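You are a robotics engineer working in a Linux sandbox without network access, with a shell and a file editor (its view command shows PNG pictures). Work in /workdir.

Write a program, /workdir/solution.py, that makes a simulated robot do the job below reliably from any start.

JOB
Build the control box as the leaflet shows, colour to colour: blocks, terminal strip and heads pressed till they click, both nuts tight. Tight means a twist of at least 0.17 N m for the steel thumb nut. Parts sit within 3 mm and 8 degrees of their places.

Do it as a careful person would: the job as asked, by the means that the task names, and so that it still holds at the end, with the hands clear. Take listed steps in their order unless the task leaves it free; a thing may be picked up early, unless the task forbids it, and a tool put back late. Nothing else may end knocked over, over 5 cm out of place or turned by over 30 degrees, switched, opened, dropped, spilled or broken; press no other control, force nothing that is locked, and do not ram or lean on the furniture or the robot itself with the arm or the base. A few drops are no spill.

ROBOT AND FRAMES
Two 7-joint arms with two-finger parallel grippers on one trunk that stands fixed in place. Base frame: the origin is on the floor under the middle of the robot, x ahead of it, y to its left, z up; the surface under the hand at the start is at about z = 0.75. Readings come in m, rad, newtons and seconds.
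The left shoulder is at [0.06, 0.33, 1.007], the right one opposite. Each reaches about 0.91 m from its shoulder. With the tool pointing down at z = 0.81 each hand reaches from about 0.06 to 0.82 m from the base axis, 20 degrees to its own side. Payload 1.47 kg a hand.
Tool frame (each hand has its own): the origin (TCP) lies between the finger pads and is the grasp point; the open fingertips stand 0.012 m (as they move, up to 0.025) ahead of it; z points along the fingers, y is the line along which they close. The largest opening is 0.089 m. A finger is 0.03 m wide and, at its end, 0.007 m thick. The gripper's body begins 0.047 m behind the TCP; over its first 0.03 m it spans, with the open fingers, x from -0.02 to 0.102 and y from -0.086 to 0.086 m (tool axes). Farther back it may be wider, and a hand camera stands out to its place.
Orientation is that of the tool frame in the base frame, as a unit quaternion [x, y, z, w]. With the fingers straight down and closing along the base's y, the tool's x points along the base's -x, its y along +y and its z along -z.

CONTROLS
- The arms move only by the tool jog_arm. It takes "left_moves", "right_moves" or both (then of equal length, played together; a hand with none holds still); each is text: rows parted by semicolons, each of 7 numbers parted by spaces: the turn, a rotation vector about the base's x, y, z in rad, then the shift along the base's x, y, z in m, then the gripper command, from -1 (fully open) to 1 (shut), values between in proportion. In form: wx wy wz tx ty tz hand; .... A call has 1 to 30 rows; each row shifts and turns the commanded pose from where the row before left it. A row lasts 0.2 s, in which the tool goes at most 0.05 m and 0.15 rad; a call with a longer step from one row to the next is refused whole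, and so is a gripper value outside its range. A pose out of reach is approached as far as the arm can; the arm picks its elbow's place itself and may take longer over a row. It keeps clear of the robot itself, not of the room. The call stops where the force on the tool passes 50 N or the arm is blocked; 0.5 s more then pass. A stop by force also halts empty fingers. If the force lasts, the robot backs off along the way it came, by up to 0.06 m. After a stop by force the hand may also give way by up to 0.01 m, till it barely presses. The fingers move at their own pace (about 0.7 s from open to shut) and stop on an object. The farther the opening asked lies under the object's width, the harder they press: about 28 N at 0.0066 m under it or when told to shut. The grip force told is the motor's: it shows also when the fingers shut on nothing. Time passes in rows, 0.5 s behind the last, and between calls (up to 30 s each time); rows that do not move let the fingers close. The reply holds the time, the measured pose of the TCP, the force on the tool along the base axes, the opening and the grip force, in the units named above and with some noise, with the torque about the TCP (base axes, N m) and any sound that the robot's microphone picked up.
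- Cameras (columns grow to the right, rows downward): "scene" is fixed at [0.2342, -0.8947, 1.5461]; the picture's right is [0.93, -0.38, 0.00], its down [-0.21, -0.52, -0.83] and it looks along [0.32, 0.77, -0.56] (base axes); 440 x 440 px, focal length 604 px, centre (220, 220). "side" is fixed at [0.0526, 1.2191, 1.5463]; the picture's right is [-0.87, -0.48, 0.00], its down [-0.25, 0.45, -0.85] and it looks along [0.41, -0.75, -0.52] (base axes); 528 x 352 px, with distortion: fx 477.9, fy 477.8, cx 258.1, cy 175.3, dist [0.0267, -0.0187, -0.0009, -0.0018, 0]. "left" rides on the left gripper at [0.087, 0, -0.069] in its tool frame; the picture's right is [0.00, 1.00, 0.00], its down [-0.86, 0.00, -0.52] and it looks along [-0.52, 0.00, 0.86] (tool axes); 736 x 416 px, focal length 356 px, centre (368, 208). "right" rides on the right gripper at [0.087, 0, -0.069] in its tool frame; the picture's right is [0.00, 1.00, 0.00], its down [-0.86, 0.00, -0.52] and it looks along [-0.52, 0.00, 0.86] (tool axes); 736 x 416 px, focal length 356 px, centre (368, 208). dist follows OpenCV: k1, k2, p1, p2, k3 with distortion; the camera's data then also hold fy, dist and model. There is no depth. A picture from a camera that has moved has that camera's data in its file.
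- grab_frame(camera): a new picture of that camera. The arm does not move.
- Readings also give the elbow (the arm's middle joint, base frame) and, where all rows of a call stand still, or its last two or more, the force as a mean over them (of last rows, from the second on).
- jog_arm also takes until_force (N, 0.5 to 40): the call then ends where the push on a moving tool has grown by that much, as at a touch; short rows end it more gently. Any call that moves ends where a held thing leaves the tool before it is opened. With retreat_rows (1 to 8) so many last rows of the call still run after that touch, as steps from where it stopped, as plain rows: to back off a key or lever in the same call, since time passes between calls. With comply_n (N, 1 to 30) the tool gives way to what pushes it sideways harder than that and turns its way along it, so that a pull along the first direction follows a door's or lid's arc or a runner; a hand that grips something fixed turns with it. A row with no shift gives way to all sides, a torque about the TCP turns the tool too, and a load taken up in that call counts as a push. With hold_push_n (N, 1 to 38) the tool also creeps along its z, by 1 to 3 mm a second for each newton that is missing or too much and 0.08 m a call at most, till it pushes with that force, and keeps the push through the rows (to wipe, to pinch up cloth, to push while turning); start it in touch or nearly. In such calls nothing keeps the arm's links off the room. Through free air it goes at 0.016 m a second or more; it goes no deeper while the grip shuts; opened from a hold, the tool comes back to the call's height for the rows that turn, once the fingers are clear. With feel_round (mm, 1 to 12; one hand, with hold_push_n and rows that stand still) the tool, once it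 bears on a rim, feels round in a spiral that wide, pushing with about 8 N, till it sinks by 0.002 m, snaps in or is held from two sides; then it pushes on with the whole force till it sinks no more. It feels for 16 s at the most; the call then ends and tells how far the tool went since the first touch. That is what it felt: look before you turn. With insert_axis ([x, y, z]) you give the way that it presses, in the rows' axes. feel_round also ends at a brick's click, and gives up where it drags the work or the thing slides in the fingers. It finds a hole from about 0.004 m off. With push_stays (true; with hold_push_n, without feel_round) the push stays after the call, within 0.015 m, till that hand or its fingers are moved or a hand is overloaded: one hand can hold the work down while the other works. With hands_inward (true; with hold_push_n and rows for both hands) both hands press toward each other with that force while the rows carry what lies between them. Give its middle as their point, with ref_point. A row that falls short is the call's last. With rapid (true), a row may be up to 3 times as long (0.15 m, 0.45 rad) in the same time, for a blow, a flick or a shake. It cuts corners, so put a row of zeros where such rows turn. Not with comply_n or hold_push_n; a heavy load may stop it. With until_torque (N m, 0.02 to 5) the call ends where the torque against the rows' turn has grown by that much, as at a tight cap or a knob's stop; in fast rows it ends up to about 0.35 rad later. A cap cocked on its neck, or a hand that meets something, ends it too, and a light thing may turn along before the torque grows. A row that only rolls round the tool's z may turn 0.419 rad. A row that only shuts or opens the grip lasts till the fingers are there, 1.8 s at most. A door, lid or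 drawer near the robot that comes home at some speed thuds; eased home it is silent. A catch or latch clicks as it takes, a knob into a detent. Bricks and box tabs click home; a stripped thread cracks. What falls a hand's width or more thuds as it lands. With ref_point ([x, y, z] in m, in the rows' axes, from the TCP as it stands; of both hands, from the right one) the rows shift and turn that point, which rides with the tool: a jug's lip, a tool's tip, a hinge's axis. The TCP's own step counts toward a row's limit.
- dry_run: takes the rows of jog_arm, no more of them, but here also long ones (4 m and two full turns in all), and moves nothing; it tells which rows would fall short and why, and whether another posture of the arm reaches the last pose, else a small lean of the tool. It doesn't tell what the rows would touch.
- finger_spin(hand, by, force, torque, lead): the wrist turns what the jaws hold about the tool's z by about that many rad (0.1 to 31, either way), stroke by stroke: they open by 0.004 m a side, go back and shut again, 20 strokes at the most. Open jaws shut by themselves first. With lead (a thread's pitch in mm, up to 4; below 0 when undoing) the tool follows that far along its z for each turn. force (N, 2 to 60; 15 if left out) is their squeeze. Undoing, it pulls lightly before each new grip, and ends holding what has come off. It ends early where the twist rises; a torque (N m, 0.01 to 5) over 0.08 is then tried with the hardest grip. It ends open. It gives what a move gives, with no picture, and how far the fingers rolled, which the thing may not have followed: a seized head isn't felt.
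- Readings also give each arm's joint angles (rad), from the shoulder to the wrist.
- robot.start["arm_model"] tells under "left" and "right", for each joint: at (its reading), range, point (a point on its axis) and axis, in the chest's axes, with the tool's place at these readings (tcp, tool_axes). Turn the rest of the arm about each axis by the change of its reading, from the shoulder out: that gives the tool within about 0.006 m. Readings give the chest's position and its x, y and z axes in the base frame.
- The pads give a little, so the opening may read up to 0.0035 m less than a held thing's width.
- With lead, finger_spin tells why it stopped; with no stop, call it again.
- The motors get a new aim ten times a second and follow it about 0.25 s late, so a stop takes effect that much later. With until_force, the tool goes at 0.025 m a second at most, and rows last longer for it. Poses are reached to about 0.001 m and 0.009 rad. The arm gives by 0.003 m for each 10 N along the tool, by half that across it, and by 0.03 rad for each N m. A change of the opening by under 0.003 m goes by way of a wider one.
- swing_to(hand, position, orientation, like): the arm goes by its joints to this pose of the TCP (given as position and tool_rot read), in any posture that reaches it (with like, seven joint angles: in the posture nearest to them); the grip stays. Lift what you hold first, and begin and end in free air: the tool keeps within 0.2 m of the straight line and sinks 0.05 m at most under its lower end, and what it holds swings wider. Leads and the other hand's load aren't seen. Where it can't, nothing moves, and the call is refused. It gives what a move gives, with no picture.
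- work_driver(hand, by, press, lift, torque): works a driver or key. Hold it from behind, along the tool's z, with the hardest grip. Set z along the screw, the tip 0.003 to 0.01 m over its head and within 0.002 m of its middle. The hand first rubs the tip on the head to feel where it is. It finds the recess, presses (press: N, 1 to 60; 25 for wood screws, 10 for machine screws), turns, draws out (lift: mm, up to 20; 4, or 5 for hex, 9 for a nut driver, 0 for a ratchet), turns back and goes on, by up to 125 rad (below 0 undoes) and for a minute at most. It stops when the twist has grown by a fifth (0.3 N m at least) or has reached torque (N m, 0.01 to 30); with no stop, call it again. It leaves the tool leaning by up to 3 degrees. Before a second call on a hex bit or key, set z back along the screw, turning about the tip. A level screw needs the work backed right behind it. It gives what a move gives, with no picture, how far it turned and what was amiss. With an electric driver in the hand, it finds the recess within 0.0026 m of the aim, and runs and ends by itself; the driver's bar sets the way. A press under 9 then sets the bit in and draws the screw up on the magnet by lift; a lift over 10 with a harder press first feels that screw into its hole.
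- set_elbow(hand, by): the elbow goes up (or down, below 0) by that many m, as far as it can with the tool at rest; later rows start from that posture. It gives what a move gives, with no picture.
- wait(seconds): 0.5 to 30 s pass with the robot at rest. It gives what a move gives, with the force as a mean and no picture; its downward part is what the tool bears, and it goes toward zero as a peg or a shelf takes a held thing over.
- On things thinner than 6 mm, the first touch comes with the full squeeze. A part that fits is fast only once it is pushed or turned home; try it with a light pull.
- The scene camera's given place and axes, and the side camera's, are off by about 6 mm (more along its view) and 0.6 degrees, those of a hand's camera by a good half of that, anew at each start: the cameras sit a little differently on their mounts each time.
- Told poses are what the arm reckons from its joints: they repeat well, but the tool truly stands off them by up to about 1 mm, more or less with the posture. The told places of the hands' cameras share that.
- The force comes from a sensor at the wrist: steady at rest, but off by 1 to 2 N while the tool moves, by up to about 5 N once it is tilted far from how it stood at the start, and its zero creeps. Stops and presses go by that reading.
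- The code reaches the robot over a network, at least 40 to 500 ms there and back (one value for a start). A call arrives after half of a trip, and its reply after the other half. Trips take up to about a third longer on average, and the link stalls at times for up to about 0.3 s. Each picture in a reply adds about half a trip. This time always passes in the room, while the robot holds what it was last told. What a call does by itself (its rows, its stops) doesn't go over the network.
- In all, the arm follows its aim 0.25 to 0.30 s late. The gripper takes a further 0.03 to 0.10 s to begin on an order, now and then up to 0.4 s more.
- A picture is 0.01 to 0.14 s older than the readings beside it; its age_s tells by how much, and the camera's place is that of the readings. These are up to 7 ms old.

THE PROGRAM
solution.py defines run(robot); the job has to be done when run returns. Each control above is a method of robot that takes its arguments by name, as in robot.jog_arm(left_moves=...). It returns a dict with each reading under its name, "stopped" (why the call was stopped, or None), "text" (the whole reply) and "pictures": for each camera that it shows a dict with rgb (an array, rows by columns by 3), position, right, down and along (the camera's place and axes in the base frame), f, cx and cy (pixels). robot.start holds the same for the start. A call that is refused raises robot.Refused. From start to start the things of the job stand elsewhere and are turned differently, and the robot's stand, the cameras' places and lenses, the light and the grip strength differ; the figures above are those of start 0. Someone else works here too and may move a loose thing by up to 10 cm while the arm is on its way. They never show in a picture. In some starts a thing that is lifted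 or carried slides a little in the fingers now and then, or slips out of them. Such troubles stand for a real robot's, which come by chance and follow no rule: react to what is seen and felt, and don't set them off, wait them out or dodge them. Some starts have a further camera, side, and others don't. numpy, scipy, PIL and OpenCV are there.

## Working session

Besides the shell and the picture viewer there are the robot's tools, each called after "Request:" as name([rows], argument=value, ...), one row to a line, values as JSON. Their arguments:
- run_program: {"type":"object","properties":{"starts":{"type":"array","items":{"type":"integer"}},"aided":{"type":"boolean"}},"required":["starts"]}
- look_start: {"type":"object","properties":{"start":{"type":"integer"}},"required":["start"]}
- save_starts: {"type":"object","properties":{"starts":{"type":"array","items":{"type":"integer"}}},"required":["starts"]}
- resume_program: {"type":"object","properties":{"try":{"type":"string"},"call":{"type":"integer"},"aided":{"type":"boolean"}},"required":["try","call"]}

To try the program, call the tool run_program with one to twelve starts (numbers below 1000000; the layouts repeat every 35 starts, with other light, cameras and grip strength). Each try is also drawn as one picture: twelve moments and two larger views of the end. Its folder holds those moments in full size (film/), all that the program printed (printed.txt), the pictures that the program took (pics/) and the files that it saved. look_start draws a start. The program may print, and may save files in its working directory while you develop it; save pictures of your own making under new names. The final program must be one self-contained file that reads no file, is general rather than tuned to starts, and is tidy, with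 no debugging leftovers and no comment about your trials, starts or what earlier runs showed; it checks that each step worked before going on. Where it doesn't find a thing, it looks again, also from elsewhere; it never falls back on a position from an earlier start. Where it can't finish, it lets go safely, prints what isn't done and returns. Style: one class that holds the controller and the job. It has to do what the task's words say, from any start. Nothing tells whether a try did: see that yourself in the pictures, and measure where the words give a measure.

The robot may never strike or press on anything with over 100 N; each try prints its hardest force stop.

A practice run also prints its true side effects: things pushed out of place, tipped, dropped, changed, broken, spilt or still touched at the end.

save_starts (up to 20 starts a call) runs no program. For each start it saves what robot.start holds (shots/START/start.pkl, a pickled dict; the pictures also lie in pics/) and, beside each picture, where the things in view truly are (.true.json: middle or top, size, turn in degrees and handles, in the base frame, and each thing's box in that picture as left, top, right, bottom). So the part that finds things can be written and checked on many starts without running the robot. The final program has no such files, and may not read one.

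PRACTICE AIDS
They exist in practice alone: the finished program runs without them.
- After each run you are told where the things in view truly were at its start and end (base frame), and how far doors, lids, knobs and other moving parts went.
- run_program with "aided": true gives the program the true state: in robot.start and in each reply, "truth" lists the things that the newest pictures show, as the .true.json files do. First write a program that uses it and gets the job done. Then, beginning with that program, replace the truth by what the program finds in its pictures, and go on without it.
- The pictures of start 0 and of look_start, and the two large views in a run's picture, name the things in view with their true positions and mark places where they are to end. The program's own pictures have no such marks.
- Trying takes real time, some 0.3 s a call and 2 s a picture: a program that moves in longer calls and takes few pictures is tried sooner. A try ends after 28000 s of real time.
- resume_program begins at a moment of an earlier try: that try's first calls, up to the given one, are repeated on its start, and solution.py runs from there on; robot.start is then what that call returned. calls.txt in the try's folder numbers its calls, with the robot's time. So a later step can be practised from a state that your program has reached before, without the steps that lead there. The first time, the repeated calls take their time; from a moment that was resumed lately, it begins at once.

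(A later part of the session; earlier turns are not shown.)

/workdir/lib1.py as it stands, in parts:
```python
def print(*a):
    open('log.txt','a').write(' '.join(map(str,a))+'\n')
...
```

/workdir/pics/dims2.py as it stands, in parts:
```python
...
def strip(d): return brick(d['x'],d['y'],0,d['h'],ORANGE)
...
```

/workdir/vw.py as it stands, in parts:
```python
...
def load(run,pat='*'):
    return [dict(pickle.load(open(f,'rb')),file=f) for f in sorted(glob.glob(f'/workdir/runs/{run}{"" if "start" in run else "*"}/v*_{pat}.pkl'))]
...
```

```bash
cd /workdir && cat > dev/sum.py <<'EOF'
import sys,re,glob
for pat in sys.argv[1:]:
  for d in sorted(glob.glob(f'/workdir/runs/{pat}{"" if "start" in pat else "_*"}')):
    out=[];seen={}
    for l in open(d+'/log.txt'):
        if l.startswith('=='):
            m=re.match(r'== (.*) x(\S+)\s+#(\d+)',l);name=m[1].split()[-1][:5];cur=m[3]
        elif l.startswith('  pick'):
            m=re.match(r'  pick (.*) (left|right) .*cost (\S+) lean (\S+)',l);out.append('%s@%s%s%s'%(m[1].split()[-1][:5],globals().get('cur',''),m[2][0],'' if float(m[4])<.05 else '/'+m[4][1:3]))
        elif l.startswith('  put_down'): out.append('PUT')
        elif l.startswith('  search'): out.append('SEARCH')
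        elif l.startswith('  *'): out.append(l.strip()[:60])
        elif l.startswith('    ~ insert'): out[-1]+='.'
        elif l.startswith('!!'):
            t=re.sub(r"RuntimeError\(|'\)+|'",'',l[11:].strip())[:150];k=t.split(' ',1)[1];seen[k]=seen.get(k,0)+1
            out.append('\n   !! '+t+'\n    ' if seen[k]<3 else '!!')
        elif l.startswith(('END','Trace')) or 'Error' in l: out.append(l.strip()[:150])
    print(d.split('/')[-1],' '.join(out))
EOF
python dev/sum.py 014; cat > dev/seg.sh <<'EOF'
#!/bin/bash
# seg.sh run from to : log between call numbers
awk -v a=$2 -v b=$3 '{if(match($0,/#[0-9]+/)) n=substr($0,RSTART+1,RLENGTH-1)+0; if(n>=a&&n<=b) print}' /workdir/runs/$1/log.txt | sed -E 's/ q [-0-9. ]*/ /; s/stopped in row ([0-9]+) \((left|right) hand\):/r\1/; s/^ +/ /; s/ t [0-9.]+ / /; s/  +/ /g; s/jog_a//' | cut -c1-${4:-170}
EOF
chmod +x dev/seg.sh; grep -h 'confirm' runs/014_*/log.txt | awk '{print $3,$4,$5,$6,$7,$8}' | sed 's/(.*//' | sort | tr '\n' ';'
```

```text
014_start17 base@l PUT block@71l. block@93l. block@115l. gland@138l/.2 
   !! #147 in pick the fingers did not close on the cable gland as expected
     gland@147l/.2 gland@151l/.2.. strip@183l. cover@205l. nut@227l. nut@252l. colla@278l.. colla@309r. colla@333r/.2. plung@355r. plung@379r/.4 PUT plung@392r. lamp@414r. head@437r. head@460r. lens@483r.... END t 1182.0 cpu 69.521377572
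014_start3 block@56r. block@77l. block@101l. gland@124l 
   !! #134 in insert the base is not where it was
     PUT SEARCH gland@140l. strip@174l. cover@197l. nut@219l. nut@244r. colla@272r 
   !! #280 in pick the fingers did not close on the collar as expected
     colla@280r colla@284r. colla@306r. colla@330r. plung@352r. plung@375r.. lamp@406r. head@428r. head@451r.. lens@483r. END t 1068.5 cpu 66.297153546
014_start5 block@56l. block@81l. block@103l.. gland@135l. strip@157r.. cover@191l. nut@215l. 
   !! #242 in fit_part the nut is not tight: it turns on and on
     SEARCH 
   !! #260 in search the thumb nut is nowhere to be seen
     SEARCH 
   !! #278 in search the thumb nut is nowhere to be seen
     SEARCH !! SEARCH !! SEARCH !! SEARCH !! SEARCH !! SEARCH !! SEARCH !! SEARCH !! SEARCH !! 
   !! #440 in persist the thumb nut is nowhere to be seen
     END t 1071.4 cpu 56.35875307
014_start7 block@56r. block@77l. block@101l. gland@122l. strip@144l. cover@166l. nut@187l. nut@213r. colla@241r. colla@263l. colla@288l. plung@310l. plung@332l. lamp@354l. 
   !! #376 in fit_part the pilot lamp is not to be seen in its place
     SEARCH 
   !! #394 in search the pilot lamp is nowhere to be seen
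     SEARCH 
   !! #412 in search the pilot lamp is nowhere to be seen
     SEARCH !! SEARCH !! SEARCH !! SEARCH !! SEARCH !! SEARCH !! SEARCH !! SEARCH !! SEARCH !! 
   !! #574 in persist the pilot lamp is nowhere to be seen
     END t 1225.6 cpu 62.807565535
blue block sup 0.76 n 87;blue block sup 0.80 n 81;blue block sup 0.81 n 64;blue block sup 0.83 n 86;cable gland sup 0.80 n 68;cable gland sup 0.81 n 88;cable gland sup 0.82 n 88;cable gland sup 0.86 n 86;collar sup 0.45 n 107 ;collar sup 0.46 n 103 ;collar sup 0.76 n 74 ;collar sup 0.77 n 74 ;collar sup 0.81 n 73 ;collar sup 0.81 n 75 ;collar sup 0.82 n 95 ;collar sup 0.84 n 74 ;collar sup 0.85 n 93 ;cover sup 0.71 n 437 ;cover sup 0.73 n 451 ;cover sup 0.74 n 438 ;cover sup 0.76 n 447 ;green block sup 0.83 n 64;green block sup 0.84 n 64;green block sup 0.86 n 63;green block sup 0.86 n 73;lamp lens sup 0.72 n 96;lamp lens sup 0.81 n 95;mushroom head sup 0.85 n 115;mushroom head sup 0.90 n 112;pilot lamp sup 0.34 n 24;pilot lamp sup 0.59 n 23;pilot lamp sup 0.67 n 19;plunger sup 0.61 n 28 ;plunger sup 0.72 n 29 ;plunger sup 0.75 n 27 ;plunger sup 0.79 n 29 ;plunger sup 0.81 n 28 ;plunger sup 0.82 n 26 ;red block sup 0.75 n 87;red block sup 0.78 n 86;red block sup 0.85 n 86;red block sup 0.89 n 86;start head sup 0.81 n 90;start head sup 0.81 n 91;terminal strip sup 0.89 n 83;terminal strip sup 0.90 n 84;terminal strip sup 0.92 n 84;terminal strip sup 0.92 n 85;thumb nut sup 0.39 n 72;thumb nut sup 0.48 n 82;thumb nut sup 0.49 n 80;thumb nut sup 0.50 n 80;thumb nut sup 0.51 n 79;thumb nut sup 0.52 n 82;
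```

```bash
cd /workdir && dev/seg.sh 014_start5 226 243 220; echo; dev/seg.sh 014_start3 124 175 | grep -v look; echo;  dev/seg.sh 014_start3 272 280; dev/seg.sh 014_start17 140 147
```

```text
 #227 look held ERR [ 0.2 -0.4 -0.1] tilt 1
 ~ fit thumb nut sup 0.51 n 61 (0.4478 0.0381 0.8394 y-13.4 t0.5) d [-0. 4.6 0. -0.3 0.7 0. ] ERR [ 1. -0.5 -0.1] tilt 1
 ~ locate cover sup 0.81 n 295 (0.4667 0.0999 0.7744 y92.0 t0.1) d [-1.6 -0.5 0.7 0.3 -0.4 0.4] ERR [0.1 0.3 0.4] tilt 0
 ~ locate lamp lens sup 0.40 n 82 (0.6004 0.0785 0.7500 y-0.0 t0.0) d [ 0. 0.1 0. -1.1 -1.3 0. ] 
 #228  l [0.4701, 0.002, 0.869] F [0.1, 0.4, -0.6] gap 0.0244 
 #229  l [0.4701, 0.0024, 0.8556] F [0.0, 0.3, -0.6] gap 0.0244 
 #231 look held ERR [ 1.1 -0.3 0.4] tilt 1
 ~ fit thumb nut sup 0.64 n 58 (0.4697 0.0031 0.8259 y-13.1 t0.3) d [ 0.4 2.8 -0. -0. 0. 0. ] ERR [ 1.1 -0.3 0.4] tilt 1
 ~ insert cover sup 0.91 n 87 (0.4666 0.0999 0.7743 y91.9 t0.1) d [ 0.1 -0.1 -0.1 -0.1 -0. -0.1] ERR [0.2 0.4 0.3] tilt 0
 #232  l [0.4698, 0.0026, 0.8508] F [0.1, 0.3, -0.8] gap 0.0244 
 #233  l [0.4704, 0.0025, 0.8478] F [0.3, 0.4, -0.6] gap 0.0244 
 #234  l 3 [0.4704, 0.0027, 0.8412] F [0.2, 0.7, -0.4] gap 0.0244 r5 TOUCH 
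 #235 finge l [0.4708, 0.0023, 0.8401] F [0.1, 0.1, -0.6] gap 0.0368 {'fingers rolled': 12.008, 'strokes': 5}
 #236 finge l [0.4714, 0.0026, 0.8377] F [0.0, 0.5, 0.0] gap 0.0368 {'fingers rolled': 12.008, 'strokes': 5}
 #237 finge l [0.4686, 0.0015, 0.8369] F [-0.2, 0.4, -0.5] gap 0.0368 {'fingers rolled': 12.008, 'strokes': 5}
 #238 finge l [0.468, 0.0011, 0.836] F [-0.2, 0.3, -0.3] gap 0.0363 {'fingers rolled': 12.008, 'strokes': 7}
 #239 finge l [0.4667, 0.0008, 0.8358] F [0.2, 0.0, -0.2] gap 0.0368 {'fingers rolled': 8.203, 'strokes': 7}
 #240 finge l [0.4646, 0.0006, 0.8365] F [-0.2, 0.0, -0.6] gap 0.0361 {'fingers rolled': 12.008, 'strokes': 5}
 #241 finge l [0.4633, 0.0004, 0.837] F [-0.3, 0.2, -0.4] gap 0.0363 {'fingers rolled': 12.008, 'strokes': 7}
 #242  l [0.4632, 0.0004, 0.837] F [-0.2, 0.2, -0.2] gap 0.0336 
!! SETBACK #242 in fit_part RuntimeError('the nut is not tight: it turns on and on')
== thumb nut x-97 #242 cpu 27
 search thumb nut(0.4701 0.0033 0.8118 y-13.1 t0.3)
 #243  l [0.4009, 0.0028, 0.8898] F [-0.7, 0.2, -1.4] gap 0.0888 

 ~ locate base sup 0.76 n 204 (0.4124 -0.1564 0.7501 y-98.6 t0.0) d [ 0.1 -0. 1.1 0.1 -0.1 0.1] ERR [0.6 0.5 0.6] tilt 0
 ~ confirm blue block sup 0.81 n 64 (0.4046 -0.2079 0.7588 y-98.0 t0.2) d [-4. -1.9 9.5 0. -0.1 0.7] ERR [ 0.4 -0.1 0.8] tilt 0
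== cable gland x130 #124 cpu 22
 pick cable gland left (0.5194 0.1425 0.7500 y2.0 t0.0) cost 1.26 lean 0.00 open 36 w 22 -> (0.3931 -0.2844 0.7576 y-98.6 t0.0)
 #125  l [0.4054, -0.2075, 0.8537] F [0.6, 0.1, 0.3] gap 0.0268 
 #126  l [0.5277, 0.1421, 0.8291] F [0.6, 0.1, 0.4] gap 0.036 
 ~ locate cable gland sup 0.86 n 90 (0.5188 0.1426 0.7499 y1.8 t0.0) d [ 0. -0.1 -3.9 -0.7 0.1 -0.1] ERR [ 0.3 0.4 -0.2] tilt 0
 #129  l 5 [0.5266, 0.1434, 0.7927] F [0.7, 0.1, 0.0] gap 0.036 
 #130  l 5 [0.526, 0.1425, 0.7784] F [0.6, 0.3, 0.5] gap 0.036 
 #131  l [0.526, 0.1425, 0.7786] F [0.5, 0.4, 0.4] gap 0.022 
 #132  l [0.3924, -0.2907, 0.8564] F [0.5, 0.0, 0.3] gap 0.022 
 ~ fit cable gland sup 0.76 n 34 (0.3935 -0.2836 0.8279 y-98.5 t0.2) d [ 1.5 0.2 -0.1 0. -0.2 0. ] ERR [ 0.4 -0.4 0.7] tilt 0
 ~ locate base sup 0.36 n 57 (0.4107 -0.1586 0.7499 y-97.9 t0.0) d [ 0.1 0.1 11.3 -1.7 -2.2 -0.1] ERR [-2.9 1.9 0.4] tilt 0
!! SETBACK #134 in insert RuntimeError('the base is not where it was')
 put_down
 #135  l [0.4729, -0.2067, 0.8392] F [0.7, 0.0, 0.3] gap 0.022 
 ~ fit cable gland sup 0.76 n 42 (0.4701 -0.2001 0.8103 y-68.6 t0.1) d [ 1. 1.5 -1.3 -0.1 0.2 0. ] ERR [ 0.8 -0.4 0.2] tilt 0
 #138  l 5 [0.4721, -0.2071, 0.7841] F [0.3, 0.4, 0.0] gap 0.022 
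 #139  l 2.5 [0.4737, -0.2067, 0.7789] F [0.9, 0.0, 0.9] gap 0.022 r9 TOUCH 
 #140  l [0.4737, -0.2067, 0.7789] F [0.7, 0.1, 0.7] gap 0.0288 
== cable gland x130 #140 cpu 24
 search base(0.4124 -0.1564 0.7501 y-98.6 t0.0)
 #141  l [0.3433, 0.6521, 1.0673] F [0.9, -0.2, 0.2] gap 0.0288 
 #142  l [0.3387, 0.6842, 1.078] F [0.4, 0.1, 0.4] gap 0.0288 
 #143 swing l [0.3397, 0.6826, 1.0768] F [0.4, 0.1, 0.2] gap 0.0288 
 #144  r [0.3421, -0.1559, 0.8895] F [0.5, -0.4, 0.8] gap 0.0884 
 #147  r [0.3428, -0.1569, 1.0509] F [0.3, 0.2, 0.5] gap 0.0884 
 found (0.4106 -0.1402 0.7500 y-94.6 t0.0)
 pick cable gland left (0.4710 -0.2000 0.7502 y-68.6 t0.1) cost 1.34 lean 0.00 open 36 w 22 -> (0.4003 -0.2693 0.7575 y-94.6 t0.0)
 #150  r [0.3393, -0.6814, 1.0761] F [0.9, 0.1, 0.7] gap 0.0888 
 #151 swing r [0.3399, -0.6822, 1.0771] F [0.3, 0.1, 1.0] gap 0.0884 
 #152  l [0.3397, 0.6828, 1.0769] F [0.4, 0.2, 0.6] gap 0.0288 
 #153  l [0.4742, -0.2083, 0.8509] F [0.1, 0.4, 0.4] gap 0.036 
 #154  l [0.4744, -0.2081, 0.8514] F [0.2, 0.3, 0.4] gap 0.036 
 ~ locate cable gland sup 0.86 n 94 (0.4711 -0.2003 0.7500 y-68.4 t0.0) d [-0.1 0. 4.6 0.1 -0.3 -0. ] ERR [ 0.6 -0.3 -0.2] tilt 0
 ~ locate base sup 0.66 n 121 (0.4103 -0.1397 0.7499 y-94.5 t0.0) d [ 0.3 -0.3 1.1 -0.4 0.5 -0.1] ERR [0.6 0.6 0.4] tilt 0
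 #157  l 5 [0.4744, -0.2065, 0.7924] F [0.4, 0.2, 0.3] gap 0.036 
 #158  l 5 [0.4736, -0.2072, 0.7791] F [0.8, 0.1, 0.2] gap 0.036 
 #159  l [0.4736, -0.2072, 0.7792] F [0.7, 0.0, 0.1] gap 0.022 
 #160  l [0.4026, -0.236, 0.8575] F [0.4, 0.4, 0.0] gap 0.022 
 ~ fit cable gland sup 0.73 n 42 (0.4033 -0.2277 0.8282 y-94.2 t0.3) d [ 3.6 -1. 0.5 0.1 0.9 0. ] ERR [ 1.2 -0.2 0. ] tilt 0
 ~ fit cable gland sup 0.77 n 42 (0.4033 -0.2285 0.8289 y-94.1 t0.3) d [ 3.3 -4.5 1.4 -0. 0.1 0.8] ERR [ 0.4 -0.2 0.8] tilt 0
 ~ fit cable gland sup 0.77 n 42 (0.4033 -0.2284 0.8288 y-94.1 t0.4) d [ 5.7 -4.5 1.2 0. 0.2 2.6] ERR [ 0.6 -0.2 0.7] tilt 0
 ~ fit cable gland sup 0.39 n 34 (0.4033 -0.2282 0.8237 y-94.1 t13.1) d [-229.6 14.4 1.7 0. 0.5 -0.4] ERR [ 2.6 -0.2 -4.6] tilt 0
 ~ fit cable gland sup 0.13 n 42 (0.4032 -0.2285 0.8222 y-94.2 t0.5) d [ 8.3 -2.7 0.2 -0. 0.1 1. ] ERR [ 0.4 -0.2 -6. ] tilt 0
 ~ fit cable gland sup 0.21 n 46 (0.4032 -0.2284 0.8219 y-94.1 t2.0) d [33.5 -5.6 2.8 -0.1 0.2 3.7] ERR [ 0.3 -0.2 -6.2] tilt 0
 ~ fit cable gland sup 0.77 n 42 (0.4032 -0.2288 0.8291 y-94.2 t0.1) d [-0.9 -4.2 1.1 -0. -0.1 -2. ] ERR [ 0.2 -0.2 1. ] tilt 0
 ~ locate base sup 0.75 n 110 (0.4104 -0.1396 0.7500 y-94.5 t0.0) d [ 0.1 0.2 0.5 0.1 0.1 -0. ] ERR [0.4 0.6 0.5] tilt 0
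 #163  l [0.3998, -0.2765, 0.856] F [0.5, 0.6, 0.1] gap 0.022 
 #164  l [0.3994, -0.2757, 0.8158] F [1.0, 0.0, -0.1] gap 0.022 
 ~ fit cable gland sup 0.78 n 37 (0.3998 -0.2684 0.7873 y-94.7 t0.4) d [ 2.7 -0.6 0.2 -0. 0. 0. ] ERR [0.6 0.2 0.1] tilt 1
 ~ insert base sup 0.62 n 43 (0.4105 -0.1394 0.7500 y-94.5 t0.0) d [-0.1 0. 0.2 0.1 0.2 0. ] ERR [0.6 0.6 0.5] tilt 0
 #167  l [0.3994, -0.2757, 0.8108] F [0.6, -0.2, 0.1] gap 0.022 
 #168  l [0.4004, -0.2762, 0.808] F [0.7, 0.1, 0.0] gap 0.022 
 #169  l [0.3996, -0.2754, 0.806] F [0.7, 0.2, 0.1] gap 0.022 
 #170  l 3 [0.4, -0.2759, 0.787] F [0.5, 0.1, 1.3] gap 0.022 r11 TOUCH 
 #171  l [0.3997, -0.2759, 0.787] F [0.7, 0.2, 0.3] gap 0.0288 
 #172  l [0.3996, -0.2758, 0.8526] F [0.6, 0.3, 0.5] gap 0.0288 
 ~ locate base sup 0.67 n 136 (0.4106 -0.1392 0.7499 y-94.5 t0.0) d [ 0.3 0.2 -0.9 0.2 0.2 -0.1] ERR [0.8 0.4 0.4] tilt 0
 ~ confirm cable gland sup 0.82 n 88 (0.4004 -0.2685 0.7582 y-94.6 t1.7) d [29.9 -2.9 -1.5 -0.1 -0.2 0.8] ERR [ 0.3 -0.3 1. ] tilt 5
== terminal strip x26 #174 cpu 27
 pick terminal strip left (0.4388 0.2669 0.7500 y130.5 t0.0) cost 1.27 lean 0.00 open 46 w 32 -> (0.4086 -0.1651 0.7579 y85.5 t0.0)
 #175  l [0.3996, -0.2759, 0.8527] F [0.7, 0.3, 0.2] gap 0.0288 

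 #272 look 
 ~ locate cover sup 0.73 n 272 (0.4078 -0.1424 0.7737 y-95.7 t0.0) d [ -0.1 0.3 -22.6 -2.6 -0.7 -0.3] ERR [-0.4 0.1 -0.3] tilt 0
 ~ confirm thumb nut sup 0.49 n 80 (0.3978 -0.2386 0.8043 y-95.7 t1.2) d [-12.8 -17.8 0. -0.4 0.3 0.6] ERR [-0.5 0.2 0.8] tilt 0
== collar x-52 #272 cpu 34
 pick collar right (0.6460 -0.3538 0.7500 y-0.0 t0.0) cost 0.68 lean 0.00 open 54 w 40 -> (0.4129 -0.0906 0.8037 y54.3 t0.0)
 #273  r [0.3981, -0.2381, 0.8654] F [0.2, 0.0, 0.1] gap 0.034 
 #274  r [0.646, -0.3536, 0.8266] F [0.4, -0.2, 0.5] gap 0.054 
 #276 look 
 ~ locate collar sup 0.68 n 171 (0.6463 -0.3534 0.7502 y-0.0 t0.0) d [0.1 0.1 0. 0.3 0.3 0.2] ERR [-0.3 0.4 0.1] tilt 0
 #277  r 5 [0.6455, -0.3535, 0.7845] F [0.5, -0.1, 0.6] gap 0.054 
 #278  r 5 [0.6468, -0.3536, 0.7775] F [0.9, 0.1, 0.7] gap 0.054 
 #279  r [0.6466, -0.3532, 0.7773] F [0.5, -0.2, 0.5] gap 0.0 
 #280  r [0.6466, -0.3532, 0.7773] F [0.4, -0.5, 0.6] gap 0.054 
!! SETBACK #280 in pick RuntimeError('the fingers did not close on the collar as expected')
== collar x-52 #280 cpu 37
 pick collar right (0.6463 -0.3534 0.7502 y-0.0 t0.0) cost 0.68 lean 0.00 open 54 w 40 -> (0.4129 -0.0906 0.8037 y54.3 t0.0)
 #140  l [0.6234, 0.385, 0.8429] F [-0.4, 0.3, -0.5] gap 0.036 
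 #141  l [0.6233, 0.3849, 0.8431] F [-0.2, 0.3, -0.4] gap 0.036 
 #143 look 
 ~ locate cable gland sup 0.83 n 98 (0.6241 0.3819 0.7499 y112.5 t0.0) d [ 0. -0. -15.5 -0.4 -0.1 -0.1] ERR [-0.8 0.4 -0.2] tilt 0
 ~ locate cover sup 0.69 n 198 (0.7230 0.3694 0.7500 y-105.0 t0.0) d [ 0.3 -0.1 -10.8 0.7 1.9 0. ] ERR [-0.7 -0.8 0. ] tilt 0
 #144  l 5 [0.6221, 0.3864, 0.7958] F [-0.6, 0.2, -0.7] gap 0.036 
 #145  l 5 [0.6225, 0.3862, 0.7813] F [-0.6, 0.0, -0.1] gap 0.036 
 #146  l [0.6225, 0.3863, 0.7813] F [-0.5, 0.1, -0.2] gap 0.0 
 #147  l [0.6225, 0.3863, 0.7814] F [-0.6, 0.2, -0.2] gap 0.036 
!! SETBACK #147 in pick RuntimeError('the fingers did not close on the cable gland as expected')
== cable gland x130 #147 cpu 28
 pick cable gland left (0.6241 0.3819 0.7499 y112.5 t0.0) cost 2.25 lean 0.25 open 36 w 22 -> (0.4873 -0.1529 0.7571 y-80.1 t0.0)
```

```bash
cd /workdir && grep -h finge runs/014_start{3,7,17}/log.txt | sed -E 's/ q [-0-9. ]*/ /; s/^ +//' | cut -c1-200; ls runs/014_start5 | grep -v pkl; sed -n 235,238p runs/014_start5/calls.txt | cut -c1-300
```

```text
#237 finge l  t 409.1 [0.4191, -0.0442, 0.8365] F [0.2, 0.1, -0.3] gap 0.036 {'fingers rolled': 12.008, 'strokes': 5}
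#238 finge l  t 456.5 [0.4187, -0.0434, 0.835] F [0.3, 0.0, -0.1] gap 0.036 {'fingers rolled': 12.008, 'strokes': 5}
#239 finge l  t 503.6 [0.4176, -0.0433, 0.8337] F [0.2, 0.2, -0.1] gap 0.036 {'fingers rolled': 12.008, 'strokes': 5}
#240 finge l  t 527.1 [0.418, -0.0434, 0.8339] F [0.1, 0.2, -0.1] gap 0.036 the twist at the wrist rose to the torque asked for {'fingers rolled': 2.007, 'strokes': 4}
#265 finge r  t 605.2 [0.402, -0.2386, 0.8378] F [0.2, -0.3, 0.7] gap 0.0368 {'fingers rolled': 12.008, 'strokes': 5}
#266 finge r  t 654.3 [0.4007, -0.2381, 0.8348] F [0.2, -0.4, 0.9] gap 0.036 {'fingers rolled': 12.008, 'strokes': 6}
#267 finge r  t 703.5 [0.3987, -0.2375, 0.8324] F [0.4, -0.2, 0.3] gap 0.036 {'fingers rolled': 12.008, 'strokes': 6}
#268 finge r  t 719.1 [0.3982, -0.2378, 0.8317] F [0.2, -0.3, 0.2] gap 0.036 the twist at the wrist rose to the torque asked for {'fingers rolled': 1.92, 'strokes': 3}
!! SETBACK #280 in pick RuntimeError('the fingers did not close on the collar as expected')
#206 finge l  t 385.7 [0.4126, 0.2453, 0.8374] F [0.1, 0.0, 0.5] gap 0.0372 {'fingers rolled': 12.008, 'strokes': 6}
#207 finge l  t 435.0 [0.4108, 0.2459, 0.8357] F [-0.1, 0.1, 0.3] gap 0.0367 {'fingers rolled': 12.008, 'strokes': 6}
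#208 finge l  t 474.3 [0.4111, 0.2469, 0.8339] F [-0.2, -0.1, 0.1] gap 0.036 {'fingers rolled': 12.008, 'strokes': 5}
#209 finge l  t 497.9 [0.4116, 0.2474, 0.8339] F [0.1, 0.1, 0.2] gap 0.036 the twist at the wrist rose to the torque asked for {'fingers rolled': 1.885, 'strokes': 3}
#234 finge r  t 578.3 [0.3884, 0.0547, 0.8389] F [-0.1, 0.1, 0.5] gap 0.0372 {'fingers rolled': 12.008, 'strokes': 5}
#235 finge r  t 627.4 [0.3887, 0.0544, 0.8383] F [0.2, 0.1, 0.3] gap 0.0372 {'fingers rolled': 12.008, 'strokes': 5}
#236 finge r  t 676.7 [0.3896, 0.054, 0.837] F [0.0, 0.2, 0.6] gap 0.0367 {'fingers rolled': 12.008, 'strokes': 5}
#237 finge r  t 709.1 [0.3886, 0.0547, 0.8371] F [0.1, 0.2, 0.5] gap 0.036 the twist at the wrist rose to the torque asked for {'fingers rolled': 4.59, 'strokes': 4}
!! SETBACK #147 in pick RuntimeError('the fingers did not close on the cable gland as expected')
#245 finge l  t 444.3 [0.4475, 0.0698, 0.8371] F [0.3, -0.1, -0.7] gap 0.0372 {'fingers rolled': 12.008, 'strokes': 5}
#246 finge l  t 492.1 [0.4469, 0.0696, 0.8358] F [0.2, 0.0, -0.6] gap 0.0372 {'fingers rolled': 12.008, 'strokes': 5}
#247 finge l  t 540.3 [0.4456, 0.0693, 0.835] F [0.3, 0.0, -0.5] gap 0.0372 {'fingers rolled': 12.008, 'strokes': 5}
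#248 finge l  t 563.8 [0.4466, 0.07, 0.835] F [0.4, 0.2, -0.5] gap 0.0369 the twist at the wrist rose to the torque asked for {'fingers rolled': 1.78, 'strokes': 4}
#271 finge l  t 638.1 [0.4803, -0.1199, 0.8363] F [0.4, 0.1, -0.2] gap 0.036 {'fingers rolled': 12.008, 'strokes': 5}
#272 finge l  t 685.1 [0.4796, -0.1204, 0.8354] F [1.4, -1.5, 0.0] gap 0.0369 {'fingers rolled': 12.008, 'strokes': 5}
#273 finge l  t 733.5 [0.4781, -0.1201, 0.8325] F [0.1, 0.0, -0.2] gap 0.036 {'fingers rolled': 12.008, 'strokes': 5}
#274 finge l  t 756.7 [0.4777, -0.1196, 0.8324] F [0.1, 0.3, -0.6] gap 0.036 the twist at the wrist rose to the torque asked for {'fingers rolled': 1.798, 'strokes': 4}
calls.txt
film
film.png
log.txt
pics
printed.txt
solution.py
235 426.3 s finger_spin
236 474.9 s finger_spin
237 523.8 s finger_spin
238 577.0 s finger_spin
```

```bash
cd /workdir && cat > solution.py <<'EOF'
import numpy as np
def run(robot):
    def show(tag,r): print(tag,r['left_position'],'F',r['left_ft_force'],'T',r['left_torque'],r['left_finger_gap'],r['left_finger_force'],'q7 %.2f'%r['left_joint angles'][6],(r['stopped'] or '')[:60],r.get('fingers rolled',''),r.get('strokes',''),r.get('heard',''))
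    show('start',robot.wait(seconds=1))
    for tq in (0.18,0.21,0.23):
        r=robot.finger_spin(hand='left',by=4,force=15,torque=tq,lead=0.01);show('spin %.2f'%tq,r)
    print(r['text'][-400:])
    show('back',robot.jog_arm(left_moves=';'.join(['0 0 0.3 0 0 0 0.2']*2)))
    show('grip',robot.jog_arm(left_moves='0 0 0 0 0 0 1;0 0 0 0 0 0 1'))
    for i in range(8): show('turn',robot.jog_arm(left_moves='0 0 -0.03 0 0 0 1;0 0 -0.03 0 0 0 1'))
    for tq in (0.2,0.25,0.3): show('ut %.2f'%tq,robot.jog_arm(left_moves=';'.join(['0 0 0.01 0 0 0 1']*10),until_torque=tq))
EOF
```

```text
(no output)
```

Request:
resume_program(try="014_start5", call=238)

```text
start 5: the program ran to its end; ended at 679 s after 17 calls; force stops 0; side effects: box nut1 is still touched; picture: runs/015_start5/film.png
truly, at the start (base frame, m): control box base middle [0.467, 0.101, 0.781], turned 92.0 degrees; cable gland middle [0.465, 0.348, 0.758], turned -111.0 degrees; control box cover middle [0.586, 0.34, 0.775], turned -101.0 degrees; button collar middle [0.65, -0.033, 0.755], turned -77.0 degrees; plunger middle [0.631, -0.187, 0.77], turned 97.0 degrees; button collar middle [0.36, 0.034, 0.755], turned -122.0 degrees; plunger middle [0.34, -0.144, 0.77], turned -45.0 degrees; button collar middle [0.684, -0.134, 0.755], turned 128.0 degrees; pilot lamp middle [0.402, 0.117, 0.77], turned 1.0 degrees; contact block middle [0.438, 0.277, 0.768], turned 18.0 degrees; contact block middle [0.449, 0.513, 0.768], turned -86.0 degrees; contact block middle [0.453, 0.402, 0.768], turned -174.0 degrees; terminal strip middle [0.358, 0.161, 0.766], turned -131.0 degrees; steel thumb nut middle [0.474, -0.087, 0.757], turned -47.0 degrees; steel thumb nut middle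 [0.487, -0.178, 0.757], turned -41.0 degrees; stop mushroom middle [0.679, 0.155, 0.767], turned -2.0 degrees
truly, at the end (base frame, m): control box base middle [0.466, 0.098, 0.781], turned 91.0 degrees; cable gland middle [0.464, 0.227, 0.765], turned 91.0 degrees; control box cover middle [0.465, 0.099, 0.799], turned 91.0 degrees; button collar middle [0.65, -0.033, 0.755], turned -77.0 degrees; plunger middle [0.631, -0.187, 0.77], turned 97.0 degrees; button collar middle [0.36, 0.034, 0.755], turned -122.0 degrees; plunger middle [0.34, -0.144, 0.77], turned -45.0 degrees; button collar middle [0.684, -0.134, 0.755], turned 128.0 degrees; pilot lamp middle [0.402, 0.117, 0.77], turned 1.0 degrees; contact block middle [0.466, 0.046, 0.776], turned -89.0 degrees; contact block middle [0.466, 0.098, 0.776], turned -89.0 degrees; contact block middle [0.465, 0.15, 0.776], turned 90.0 degrees; terminal strip middle [0.465, 0.124, 0.774], turned -89.0 degrees; steel thumb nut middle [0.474, -0.087, 0.757], turned -47.0 degrees; steel thumb nut middle [0.467, 0.001, 0.811], turned 125.0 degrees; stop mushroom middle [0.679, 0.155, 0.767], turned -2.0 degrees
start [0.4681, 0.0012, 0.8362] F [-0.1, 0.4, -0.7] T [-0.03, -0.01, -0.01] 0.0363 0.1 q7 -2.99    
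spin 0.18 [0.4675, 0.0013, 0.836] F [0.3, 0.0, -0.6] T [0.03, 0.04, -0.01] 0.0373 0.1 q7 -0.43 the twist at the wrist rose to the torque asked for 0.367 2 
spin 0.21 [0.4674, 0.0009, 0.8359] F [0.2, -0.2, -0.1] T [0.06, 0.04, -0.01] 0.0363 0.0 q7 -0.52  3.997 5 
spin 0.23 [0.467, 0.0006, 0.8371] F [-0.1, 0.1, -0.6] T [0.01, -0.02, -0.01] 0.0373 0.1 q7 -1.30  3.997 3 
ht_ft_force: [-0.1, 0.2, -0.9]
right_mean force: [-0.04, 0.13, -0.81]
right_torque: [-0.04, -0.02, -0.01]
right_finger_gap: 0.0391
right_finger_force: 0.1
right_joint angles: [-1.018, -0.101, 0.112, 1.836, 0.009, 1.403, -0.005]
right_elbow: [0.077, -0.346, 1.304]
chest position: [0.0002, 0.0003, 1.007]
chest axes: [[1.0, 0.0, 0.0], [0.0, 1.0, 0.0], [0.0, 0.0, 1.0]]
fingers rolled: 3.997
strokes: 3
back [0.4672, 0.0009, 0.8369] F [0.0, 0.0, -0.3] T [0.03, -0.01, -0.01] 0.0352 0.2 q7 -0.73    
grip [0.4667, 0.0009, 0.8369] F [-2.0, 0.6, 0.0] T [-0.03, -0.01, -0.03] 0.0244 21.2 q7 -0.73    
turn [0.4667, 0.0007, 0.8369] F [-0.5, -0.9, -0.6] T [-0.05, 0.05, 0.02] 0.0239 20.6 q7 -0.79    
turn [0.4667, 0.0009, 0.8369] F [-0.4, 0.5, -0.4] T [-0.01, -0.02, -0.04] 0.0239 20.5 q7 -0.84    
turn [0.4668, 0.0008, 0.8368] F [-2.4, 2.2, 0.5] T [0.01, 0.0, 0.04] 0.0237 21.0 q7 -0.90    
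turn [0.4668, 0.0007, 0.8368] F [-0.5, -0.3, -0.6] T [0.06, 0.0, 0.16] 0.0237 21.6 q7 -0.95    
turn [0.4668, 0.0008, 0.8368] F [-0.6, 0.8, 0.3] T [0.03, -0.01, 0.14] 0.0239 21.5 q7 -1.01    
turn [0.4668, 0.0008, 0.8368] F [-0.2, 0.3, -0.5] T [-0.01, -0.03, 0.12] 0.0244 20.7 q7 -1.07    
turn [0.4669, 0.0011, 0.8368] F [0.0, 0.0, -0.5] T [0.03, -0.01, 0.13] 0.0244 20.2 q7 -1.12    
turn [0.4668, 0.0008, 0.8368] F [-0.2, 0.3, -0.5] T [0.0, 0.03, 0.1] 0.0244 20.7 q7 -1.18    
ut 0.20 [0.4667, 0.0007, 0.8367] F [0.2, -0.2, -0.3] T [0.06, 0.03, -0.07] 0.0244 20.5 q7 -1.10    
ut 0.25 [0.4669, 0.001, 0.8367] F [-2.1, 1.7, 0.4] T [0.06, 0.03, 0.0] 0.0239 21.3 q7 -0.99    
ut 0.30 [0.4668, 0.0007, 0.8366] F [0.2, 0.1, -0.7] T [0.0, 0.0, -0.1] 0.0237 20.9 q7 -0.91
```

```bash
cd /workdir && cat > solution.py <<'EOF'
import numpy as np
def run(robot):
    def show(tag,r): print(tag,r['left_position'],'T',r['left_torque'][2],r['left_finger_gap'],r['left_finger_force'],'q7 %.2f'%r['left_joint angles'][6],(r['stopped'] or '')[:60],r.get('fingers rolled',''),r.get('strokes',''),r.get('heard',''));return r
    r=robot.jog_arm(left_moves='0 0 0 0 0 -0.0055 0.2;0 0 0 0 0 0 0.2')
    for tq in (0.19,0.2,0.21,0.22,0.24):
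        r=robot.finger_spin(hand='left',by=2,force=15,torque=tq);show('spin %.2f'%tq,r)
    for tq in (0.2,0.22):
        r=robot.finger_spin(hand='left',by=2,force=60,torque=tq);show('spin60 %.2f'%tq,r)
    for sp in (0.03,0.15,0.41):
      for tq in (0.19,0.22,0.25):
        d=-r['left_joint angles'][6]
        robot.jog_arm(left_moves='0 0 0 0 0 0 0.2;'+';'.join(['0 0 %f 0 0 0 0.2'%(d/10)]*10))
        robot.jog_arm(left_moves='0 0 0 0 0 0 1;0 0 0 0 0 0 1')
        r=show('ut %.2f %.2f'%(sp,tq),robot.jog_arm(left_moves=';'.join(['0 0 %f 0 0 0 1'%-sp]*min(30,int(1.3/sp))),until_torque=tq))
EOF
```

```text
(no output)
```

Request:
resume_program(try="014_start5", call=238)

```text
start 5: the program ran to its end; ended at 769 s after 35 calls; force stops 0; side effects: box nut1 is still touched; picture: runs/016_start5/film.png
truly, at the start (base frame, m): control box base middle [0.467, 0.101, 0.781], turned 92.0 degrees; cable gland middle [0.465, 0.348, 0.758], turned -111.0 degrees; control box cover middle [0.586, 0.34, 0.775], turned -101.0 degrees; button collar middle [0.65, -0.033, 0.755], turned -77.0 degrees; plunger middle [0.631, -0.187, 0.77], turned 97.0 degrees; button collar middle [0.36, 0.034, 0.755], turned -122.0 degrees; plunger middle [0.34, -0.144, 0.77], turned -45.0 degrees; button collar middle [0.684, -0.134, 0.755], turned 128.0 degrees; pilot lamp middle [0.402, 0.117, 0.77], turned 1.0 degrees; contact block middle [0.438, 0.277, 0.768], turned 18.0 degrees; contact block middle [0.449, 0.513, 0.768], turned -86.0 degrees; contact block middle [0.453, 0.402, 0.768], turned -174.0 degrees; terminal strip middle [0.358, 0.161, 0.766], turned -131.0 degrees; steel thumb nut middle [0.474, -0.087, 0.757], turned -47.0 degrees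; steel thumb nut middle [0.487, -0.178, 0.757], turned -41.0 degrees; stop mushroom middle [0.679, 0.155, 0.767], turned -2.0 degrees
truly, at the end (base frame, m): control box base middle [0.461, 0.099, 0.781], turned 89.0 degrees; cable gland middle [0.464, 0.228, 0.765], turned 89.0 degrees; control box cover middle [0.461, 0.099, 0.799], turned 89.0 degrees; button collar middle [0.65, -0.033, 0.755], turned -77.0 degrees; button collar middle [0.36, 0.034, 0.755], turned -122.0 degrees; plunger middle [0.34, -0.144, 0.77], turned -45.0 degrees; button collar middle [0.684, -0.134, 0.755], turned 128.0 degrees; pilot lamp middle [0.402, 0.117, 0.77], turned 1.0 degrees; steel thumb nut middle [0.474, -0.087, 0.757], turned -47.0 degrees; steel thumb nut middle [0.459, 0.002, 0.811], turned 119.0 degrees; stop mushroom middle [0.679, 0.155, 0.767], turned -2.0 degrees; start button head middle [0.396, -0.12, 0.762], turned 79.0 degrees; lamp lens middle [0.601, 0.08, 0.766], turned -61.0 degrees; leaflet middle [0.848, 0.2, 0.883], turned -95.0 degrees
spin 0.19 [0.4683, 0.0019, 0.8297] T -0.01 0.0368 0.1 q7 -1.42 the twist at the wrist rose to the torque asked for 0.349 2 
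spin 0.20 [0.4684, 0.0024, 0.8297] T -0.01 0.0361 0.0 q7 -1.46 the twist at the wrist rose to the torque asked for 0.017 2 
spin 0.21 [0.4677, 0.0032, 0.8299] T -0.01 0.0357 0.1 q7 -1.94 the twist at the wrist rose to the torque asked for 0.367 2 
spin 0.22 [0.4616, 0.0011, 0.8296] T -0.01 0.0357 0.0 q7 -2.80  1.99 4 
spin 0.24 [0.4612, 0.0012, 0.8296] T -0.01 0.0361 0.1 q7 -1.96 the twist at the wrist rose to the torque asked for 0.017 2 
spin60 0.20 [0.4609, 0.0012, 0.8297] T -0.01 0.0357 0.0 q7 -1.98 the twist at the wrist rose to the torque asked for 1.065 3 
spin60 0.22 [0.4598, 0.0012, 0.83] T -0.01 0.0357 0.1 q7 -2.82  2.007 2 
ut 0.03 0.19 [0.4597, 0.0015, 0.8297] T -0.07 0.0239 21.5 q7 -0.54 stopped in row 12 (left hand): the torque grew by the amount   
ut 0.03 0.22 [0.4595, 0.0014, 0.8301] T -0.06 0.0239 21.4 q7 -0.04 stopped in row 3 (left hand): the torque grew by the amount    
ut 0.03 0.25 [0.4594, 0.0015, 0.8299] T -0.07 0.0239 20.7 q7 -0.04 stopped in row 3 (left hand): the torque grew by the amount    
ut 0.15 0.19 [0.4593, 0.0014, 0.8298] T 0.0 0.0239 21.3 q7 -0.05 stopped in row 2 (left hand): the torque grew by the amount    
ut 0.15 0.22 [0.459, 0.0013, 0.8297] T -0.04 0.0239 21.2 q7 -0.05 stopped in row 2 (left hand): the torque grew by the amount    
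ut 0.15 0.25 [0.4592, 0.0014, 0.8296] T 0.12 0.0239 20.5 q7 -1.13    
ut 0.41 0.19 [0.4587, 0.0017, 0.8298] T -0.01 0.0239 20.8 q7 -0.56 stopped in row 2 (left hand): the torque grew by the amount    
ut 0.41 0.22 [0.4589, 0.0016, 0.8299] T 0.1 0.0244 20.8 q7 -1.18    
ut 0.41 0.25 [0.4591, 0.002, 0.8299] T 0.0 0.0244 21.2 q7 -1.23
```

```bash
cd /workdir && python - <<'EOF'
import pickle,glob,numpy as np
for d in sorted(glob.glob('runs/01[24]_*')):
    F={'left':[],'right':[]}
    for f in sorted(glob.glob(d+'/v*_look.pkl'))[16:60]:
        v=pickle.load(open(f,'rb'))
        if v['state']['held'] is not None: F[v['hand']].append(v['read'][v['hand']+'_finger_force'])
    print(d,{h:np.round(np.median(x),1) for h,x in F.items() if x})
EOF
cat > solution.py <<'EOF'
import numpy as np
def run(robot):
    def show(tag,r): print(tag,r['left_position'][2],'F',r['left_ft_force'][2],'T',r['left_torque'][2],r['left_finger_gap'],r['left_finger_force'],'q7 %.2f'%r['left_joint angles'][6],(r['stopped'] or '')[:20]);return r
    print('noise',[robot.wait(seconds=.5)['left_torque'][2] for i in range(20)])
    for f in (10,13,15,17,19,22,26):
        r=robot.jog_arm(left_moves='0 0 0 0 0 0 0.2;0 0 0 0 0 0 0.2')
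        r=robot.jog_arm(left_moves='0 0 0 0 0 %f 0.2;0 0 0 0 0 0 0.2'%(0.839-r['left_position'][2]))
        robot.jog_arm(left_moves='0 0 0 0 0 0 1;0 0 0 0 0 0 1')
        r=show('push %d'%f,robot.jog_arm(left_moves=';'.join(['0 0 0 0 0 -0.0007 1']*28),until_force=f))
    r=robot.jog_arm(left_moves='0 0 0 0 0 0 0.2;0 0 0 0 0 0 0.2')
    r=robot.jog_arm(left_moves='0 0 0 0 0 %f 0.2;'%(0.832-r['left_position'][2])+';'.join(['0 0 0.3 0 0 0 0.2']*10))
    robot.jog_arm(left_moves='0 0 0 0 0 0 1;0 0 0 0 0 0 1')
    o=[]
    for i in range(40):
        r=robot.jog_arm(left_moves='0 0 -0.04 0 0 0 1');o.append('%d/%d'%(r['left_torque'][2]*100,r['left_finger_gap']*1e4-230))
    print(*o)
    print('relax',[robot.wait(seconds=.5)['left_torque'][2] for i in range(20)])
EOF
```

```text
runs/012_start2 {'left': np.float64(25.8), 'right': np.float64(25.7)}
runs/012_start20 {'left': np.float64(27.8)}
runs/012_start5 {'left': np.float64(20.8), 'right': np.float64(21.1)}
runs/014_start17 {'left': np.float64(24.9), 'right': np.float64(25.4)}
runs/014_start3 {'left': np.float64(27.9), 'right': np.float64(27.8)}
runs/014_start5 {'left': np.float64(20.9), 'right': np.float64(20.7)}
runs/014_start7 {'left': np.float64(28.0), 'right': np.float64(27.8)}
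```

Request:
resume_program(try="014_start5", call=238)

```text
start 5: the program ran to its end; ended at 737 s after 111 calls; force stops 0; side effects: box nut1 is still touched; picture: runs/017_start5/film.png
truly, at the start (base frame, m): control box base middle [0.467, 0.101, 0.781], turned 92.0 degrees; cable gland middle [0.465, 0.348, 0.758], turned -111.0 degrees; control box cover middle [0.586, 0.34, 0.775], turned -101.0 degrees; button collar middle [0.65, -0.033, 0.755], turned -77.0 degrees; plunger middle [0.631, -0.187, 0.77], turned 97.0 degrees; button collar middle [0.36, 0.034, 0.755], turned -122.0 degrees; plunger middle [0.34, -0.144, 0.77], turned -45.0 degrees; button collar middle [0.684, -0.134, 0.755], turned 128.0 degrees; pilot lamp middle [0.402, 0.117, 0.77], turned 1.0 degrees; contact block middle [0.438, 0.277, 0.768], turned 18.0 degrees; contact block middle [0.449, 0.513, 0.768], turned -86.0 degrees; contact block middle [0.453, 0.402, 0.768], turned -174.0 degrees; terminal strip middle [0.358, 0.161, 0.766], turned -131.0 degrees; steel thumb nut middle [0.474, -0.087, 0.757], turned -47.0 degrees; steel thumb nut middle [0.487, -0.178, 0.757], turned -41.0 degrees; stop mushroom middle [0.679, 0.155, 0.767], turned -2.0 degrees
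truly, at the end (base frame, m): control box base middle [0.467, 0.099, 0.781], turned 91.0 degrees; cable gland middle [0.464, 0.228, 0.765], turned 91.0 degrees; control box cover middle [0.466, 0.1, 0.799], turned 91.0 degrees; button collar middle [0.65, -0.033, 0.755], turned -77.0 degrees; plunger middle [0.631, -0.187, 0.77], turned 97.0 degrees; button collar middle [0.36, 0.034, 0.755], turned -122.0 degrees; plunger middle [0.34, -0.144, 0.77], turned -45.0 degrees; button collar middle [0.684, -0.134, 0.755], turned 128.0 degrees; pilot lamp middle [0.402, 0.117, 0.77], turned 1.0 degrees; steel thumb nut middle [0.474, -0.087, 0.757], turned -47.0 degrees; steel thumb nut middle [0.469, 0.002, 0.811], turned 125.0 degrees; stop mushroom middle [0.679, 0.155, 0.767], turned -2.0 degrees; start button head middle [0.396, -0.12, 0.762], turned 79.0 degrees; lamp lens middle [0.601, 0.08, 0.766], turned -61.0 degrees; leaflet middle [0.848, 0.2, 0.883], turned -95.0 degrees
noise [-0.01, -0.01, -0.01, -0.01, -0.01, -0.01, -0.01, -0.01, -0.01, -0.01, -0.01, -0.01, -0.01, -0.01, -0.01, -0.01, -0.01, -0.01, -0.01, -0.01]
push 10 0.8298 F -0.4 T -0.01 0.0244 20.8 q7 -2.98 stopped in row 23 (l
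push 13 0.8297 F -0.3 T 0.04 0.0244 20.8 q7 -2.97 stopped in row 26 (l
push 15 0.8299 F -0.6 T 0.06 0.0244 20.8 q7 -2.97 stopped in row 27 (l
push 17 0.8297 F -0.5 T 0.03 0.0244 20.9 q7 -2.97 stopped in row 28 (l
push 19 0.8299 F -0.3 T -0.05 0.0244 20.9 q7 -2.98 stopped in row 28 (l
push 22 0.8297 F 17.8 T 0.03 0.0244 21.0 q7 -2.97 
push 26 0.8294 F 0.9 T 0.0 0.0244 20.6 q7 -2.97 stopped in row 20 (l
4/9 -3/9 0/9 9/7 13/7 23/9 15/9 16/9 13/14 11/14 12/14 10/14 7/14 3/14 2/9 -1/9 6/7 10/7 17/7 15/9 18/9 13/9 14/14 3/14 10/14 4/14 5/14 4/9 1/9 -4/9 8/7 13/7 18/9 18/9 14/9 14/14 14/14 12/14 7/14 6/14
relax [0.03, 0.0, 0.03, -0.03, -0.03, -0.02, -0.04, -0.03, -0.03, -0.02, -0.03, -0.04, -0.04, -0.03, -0.03, -0.04, -0.03, -0.05, -0.04, -0.05]
```

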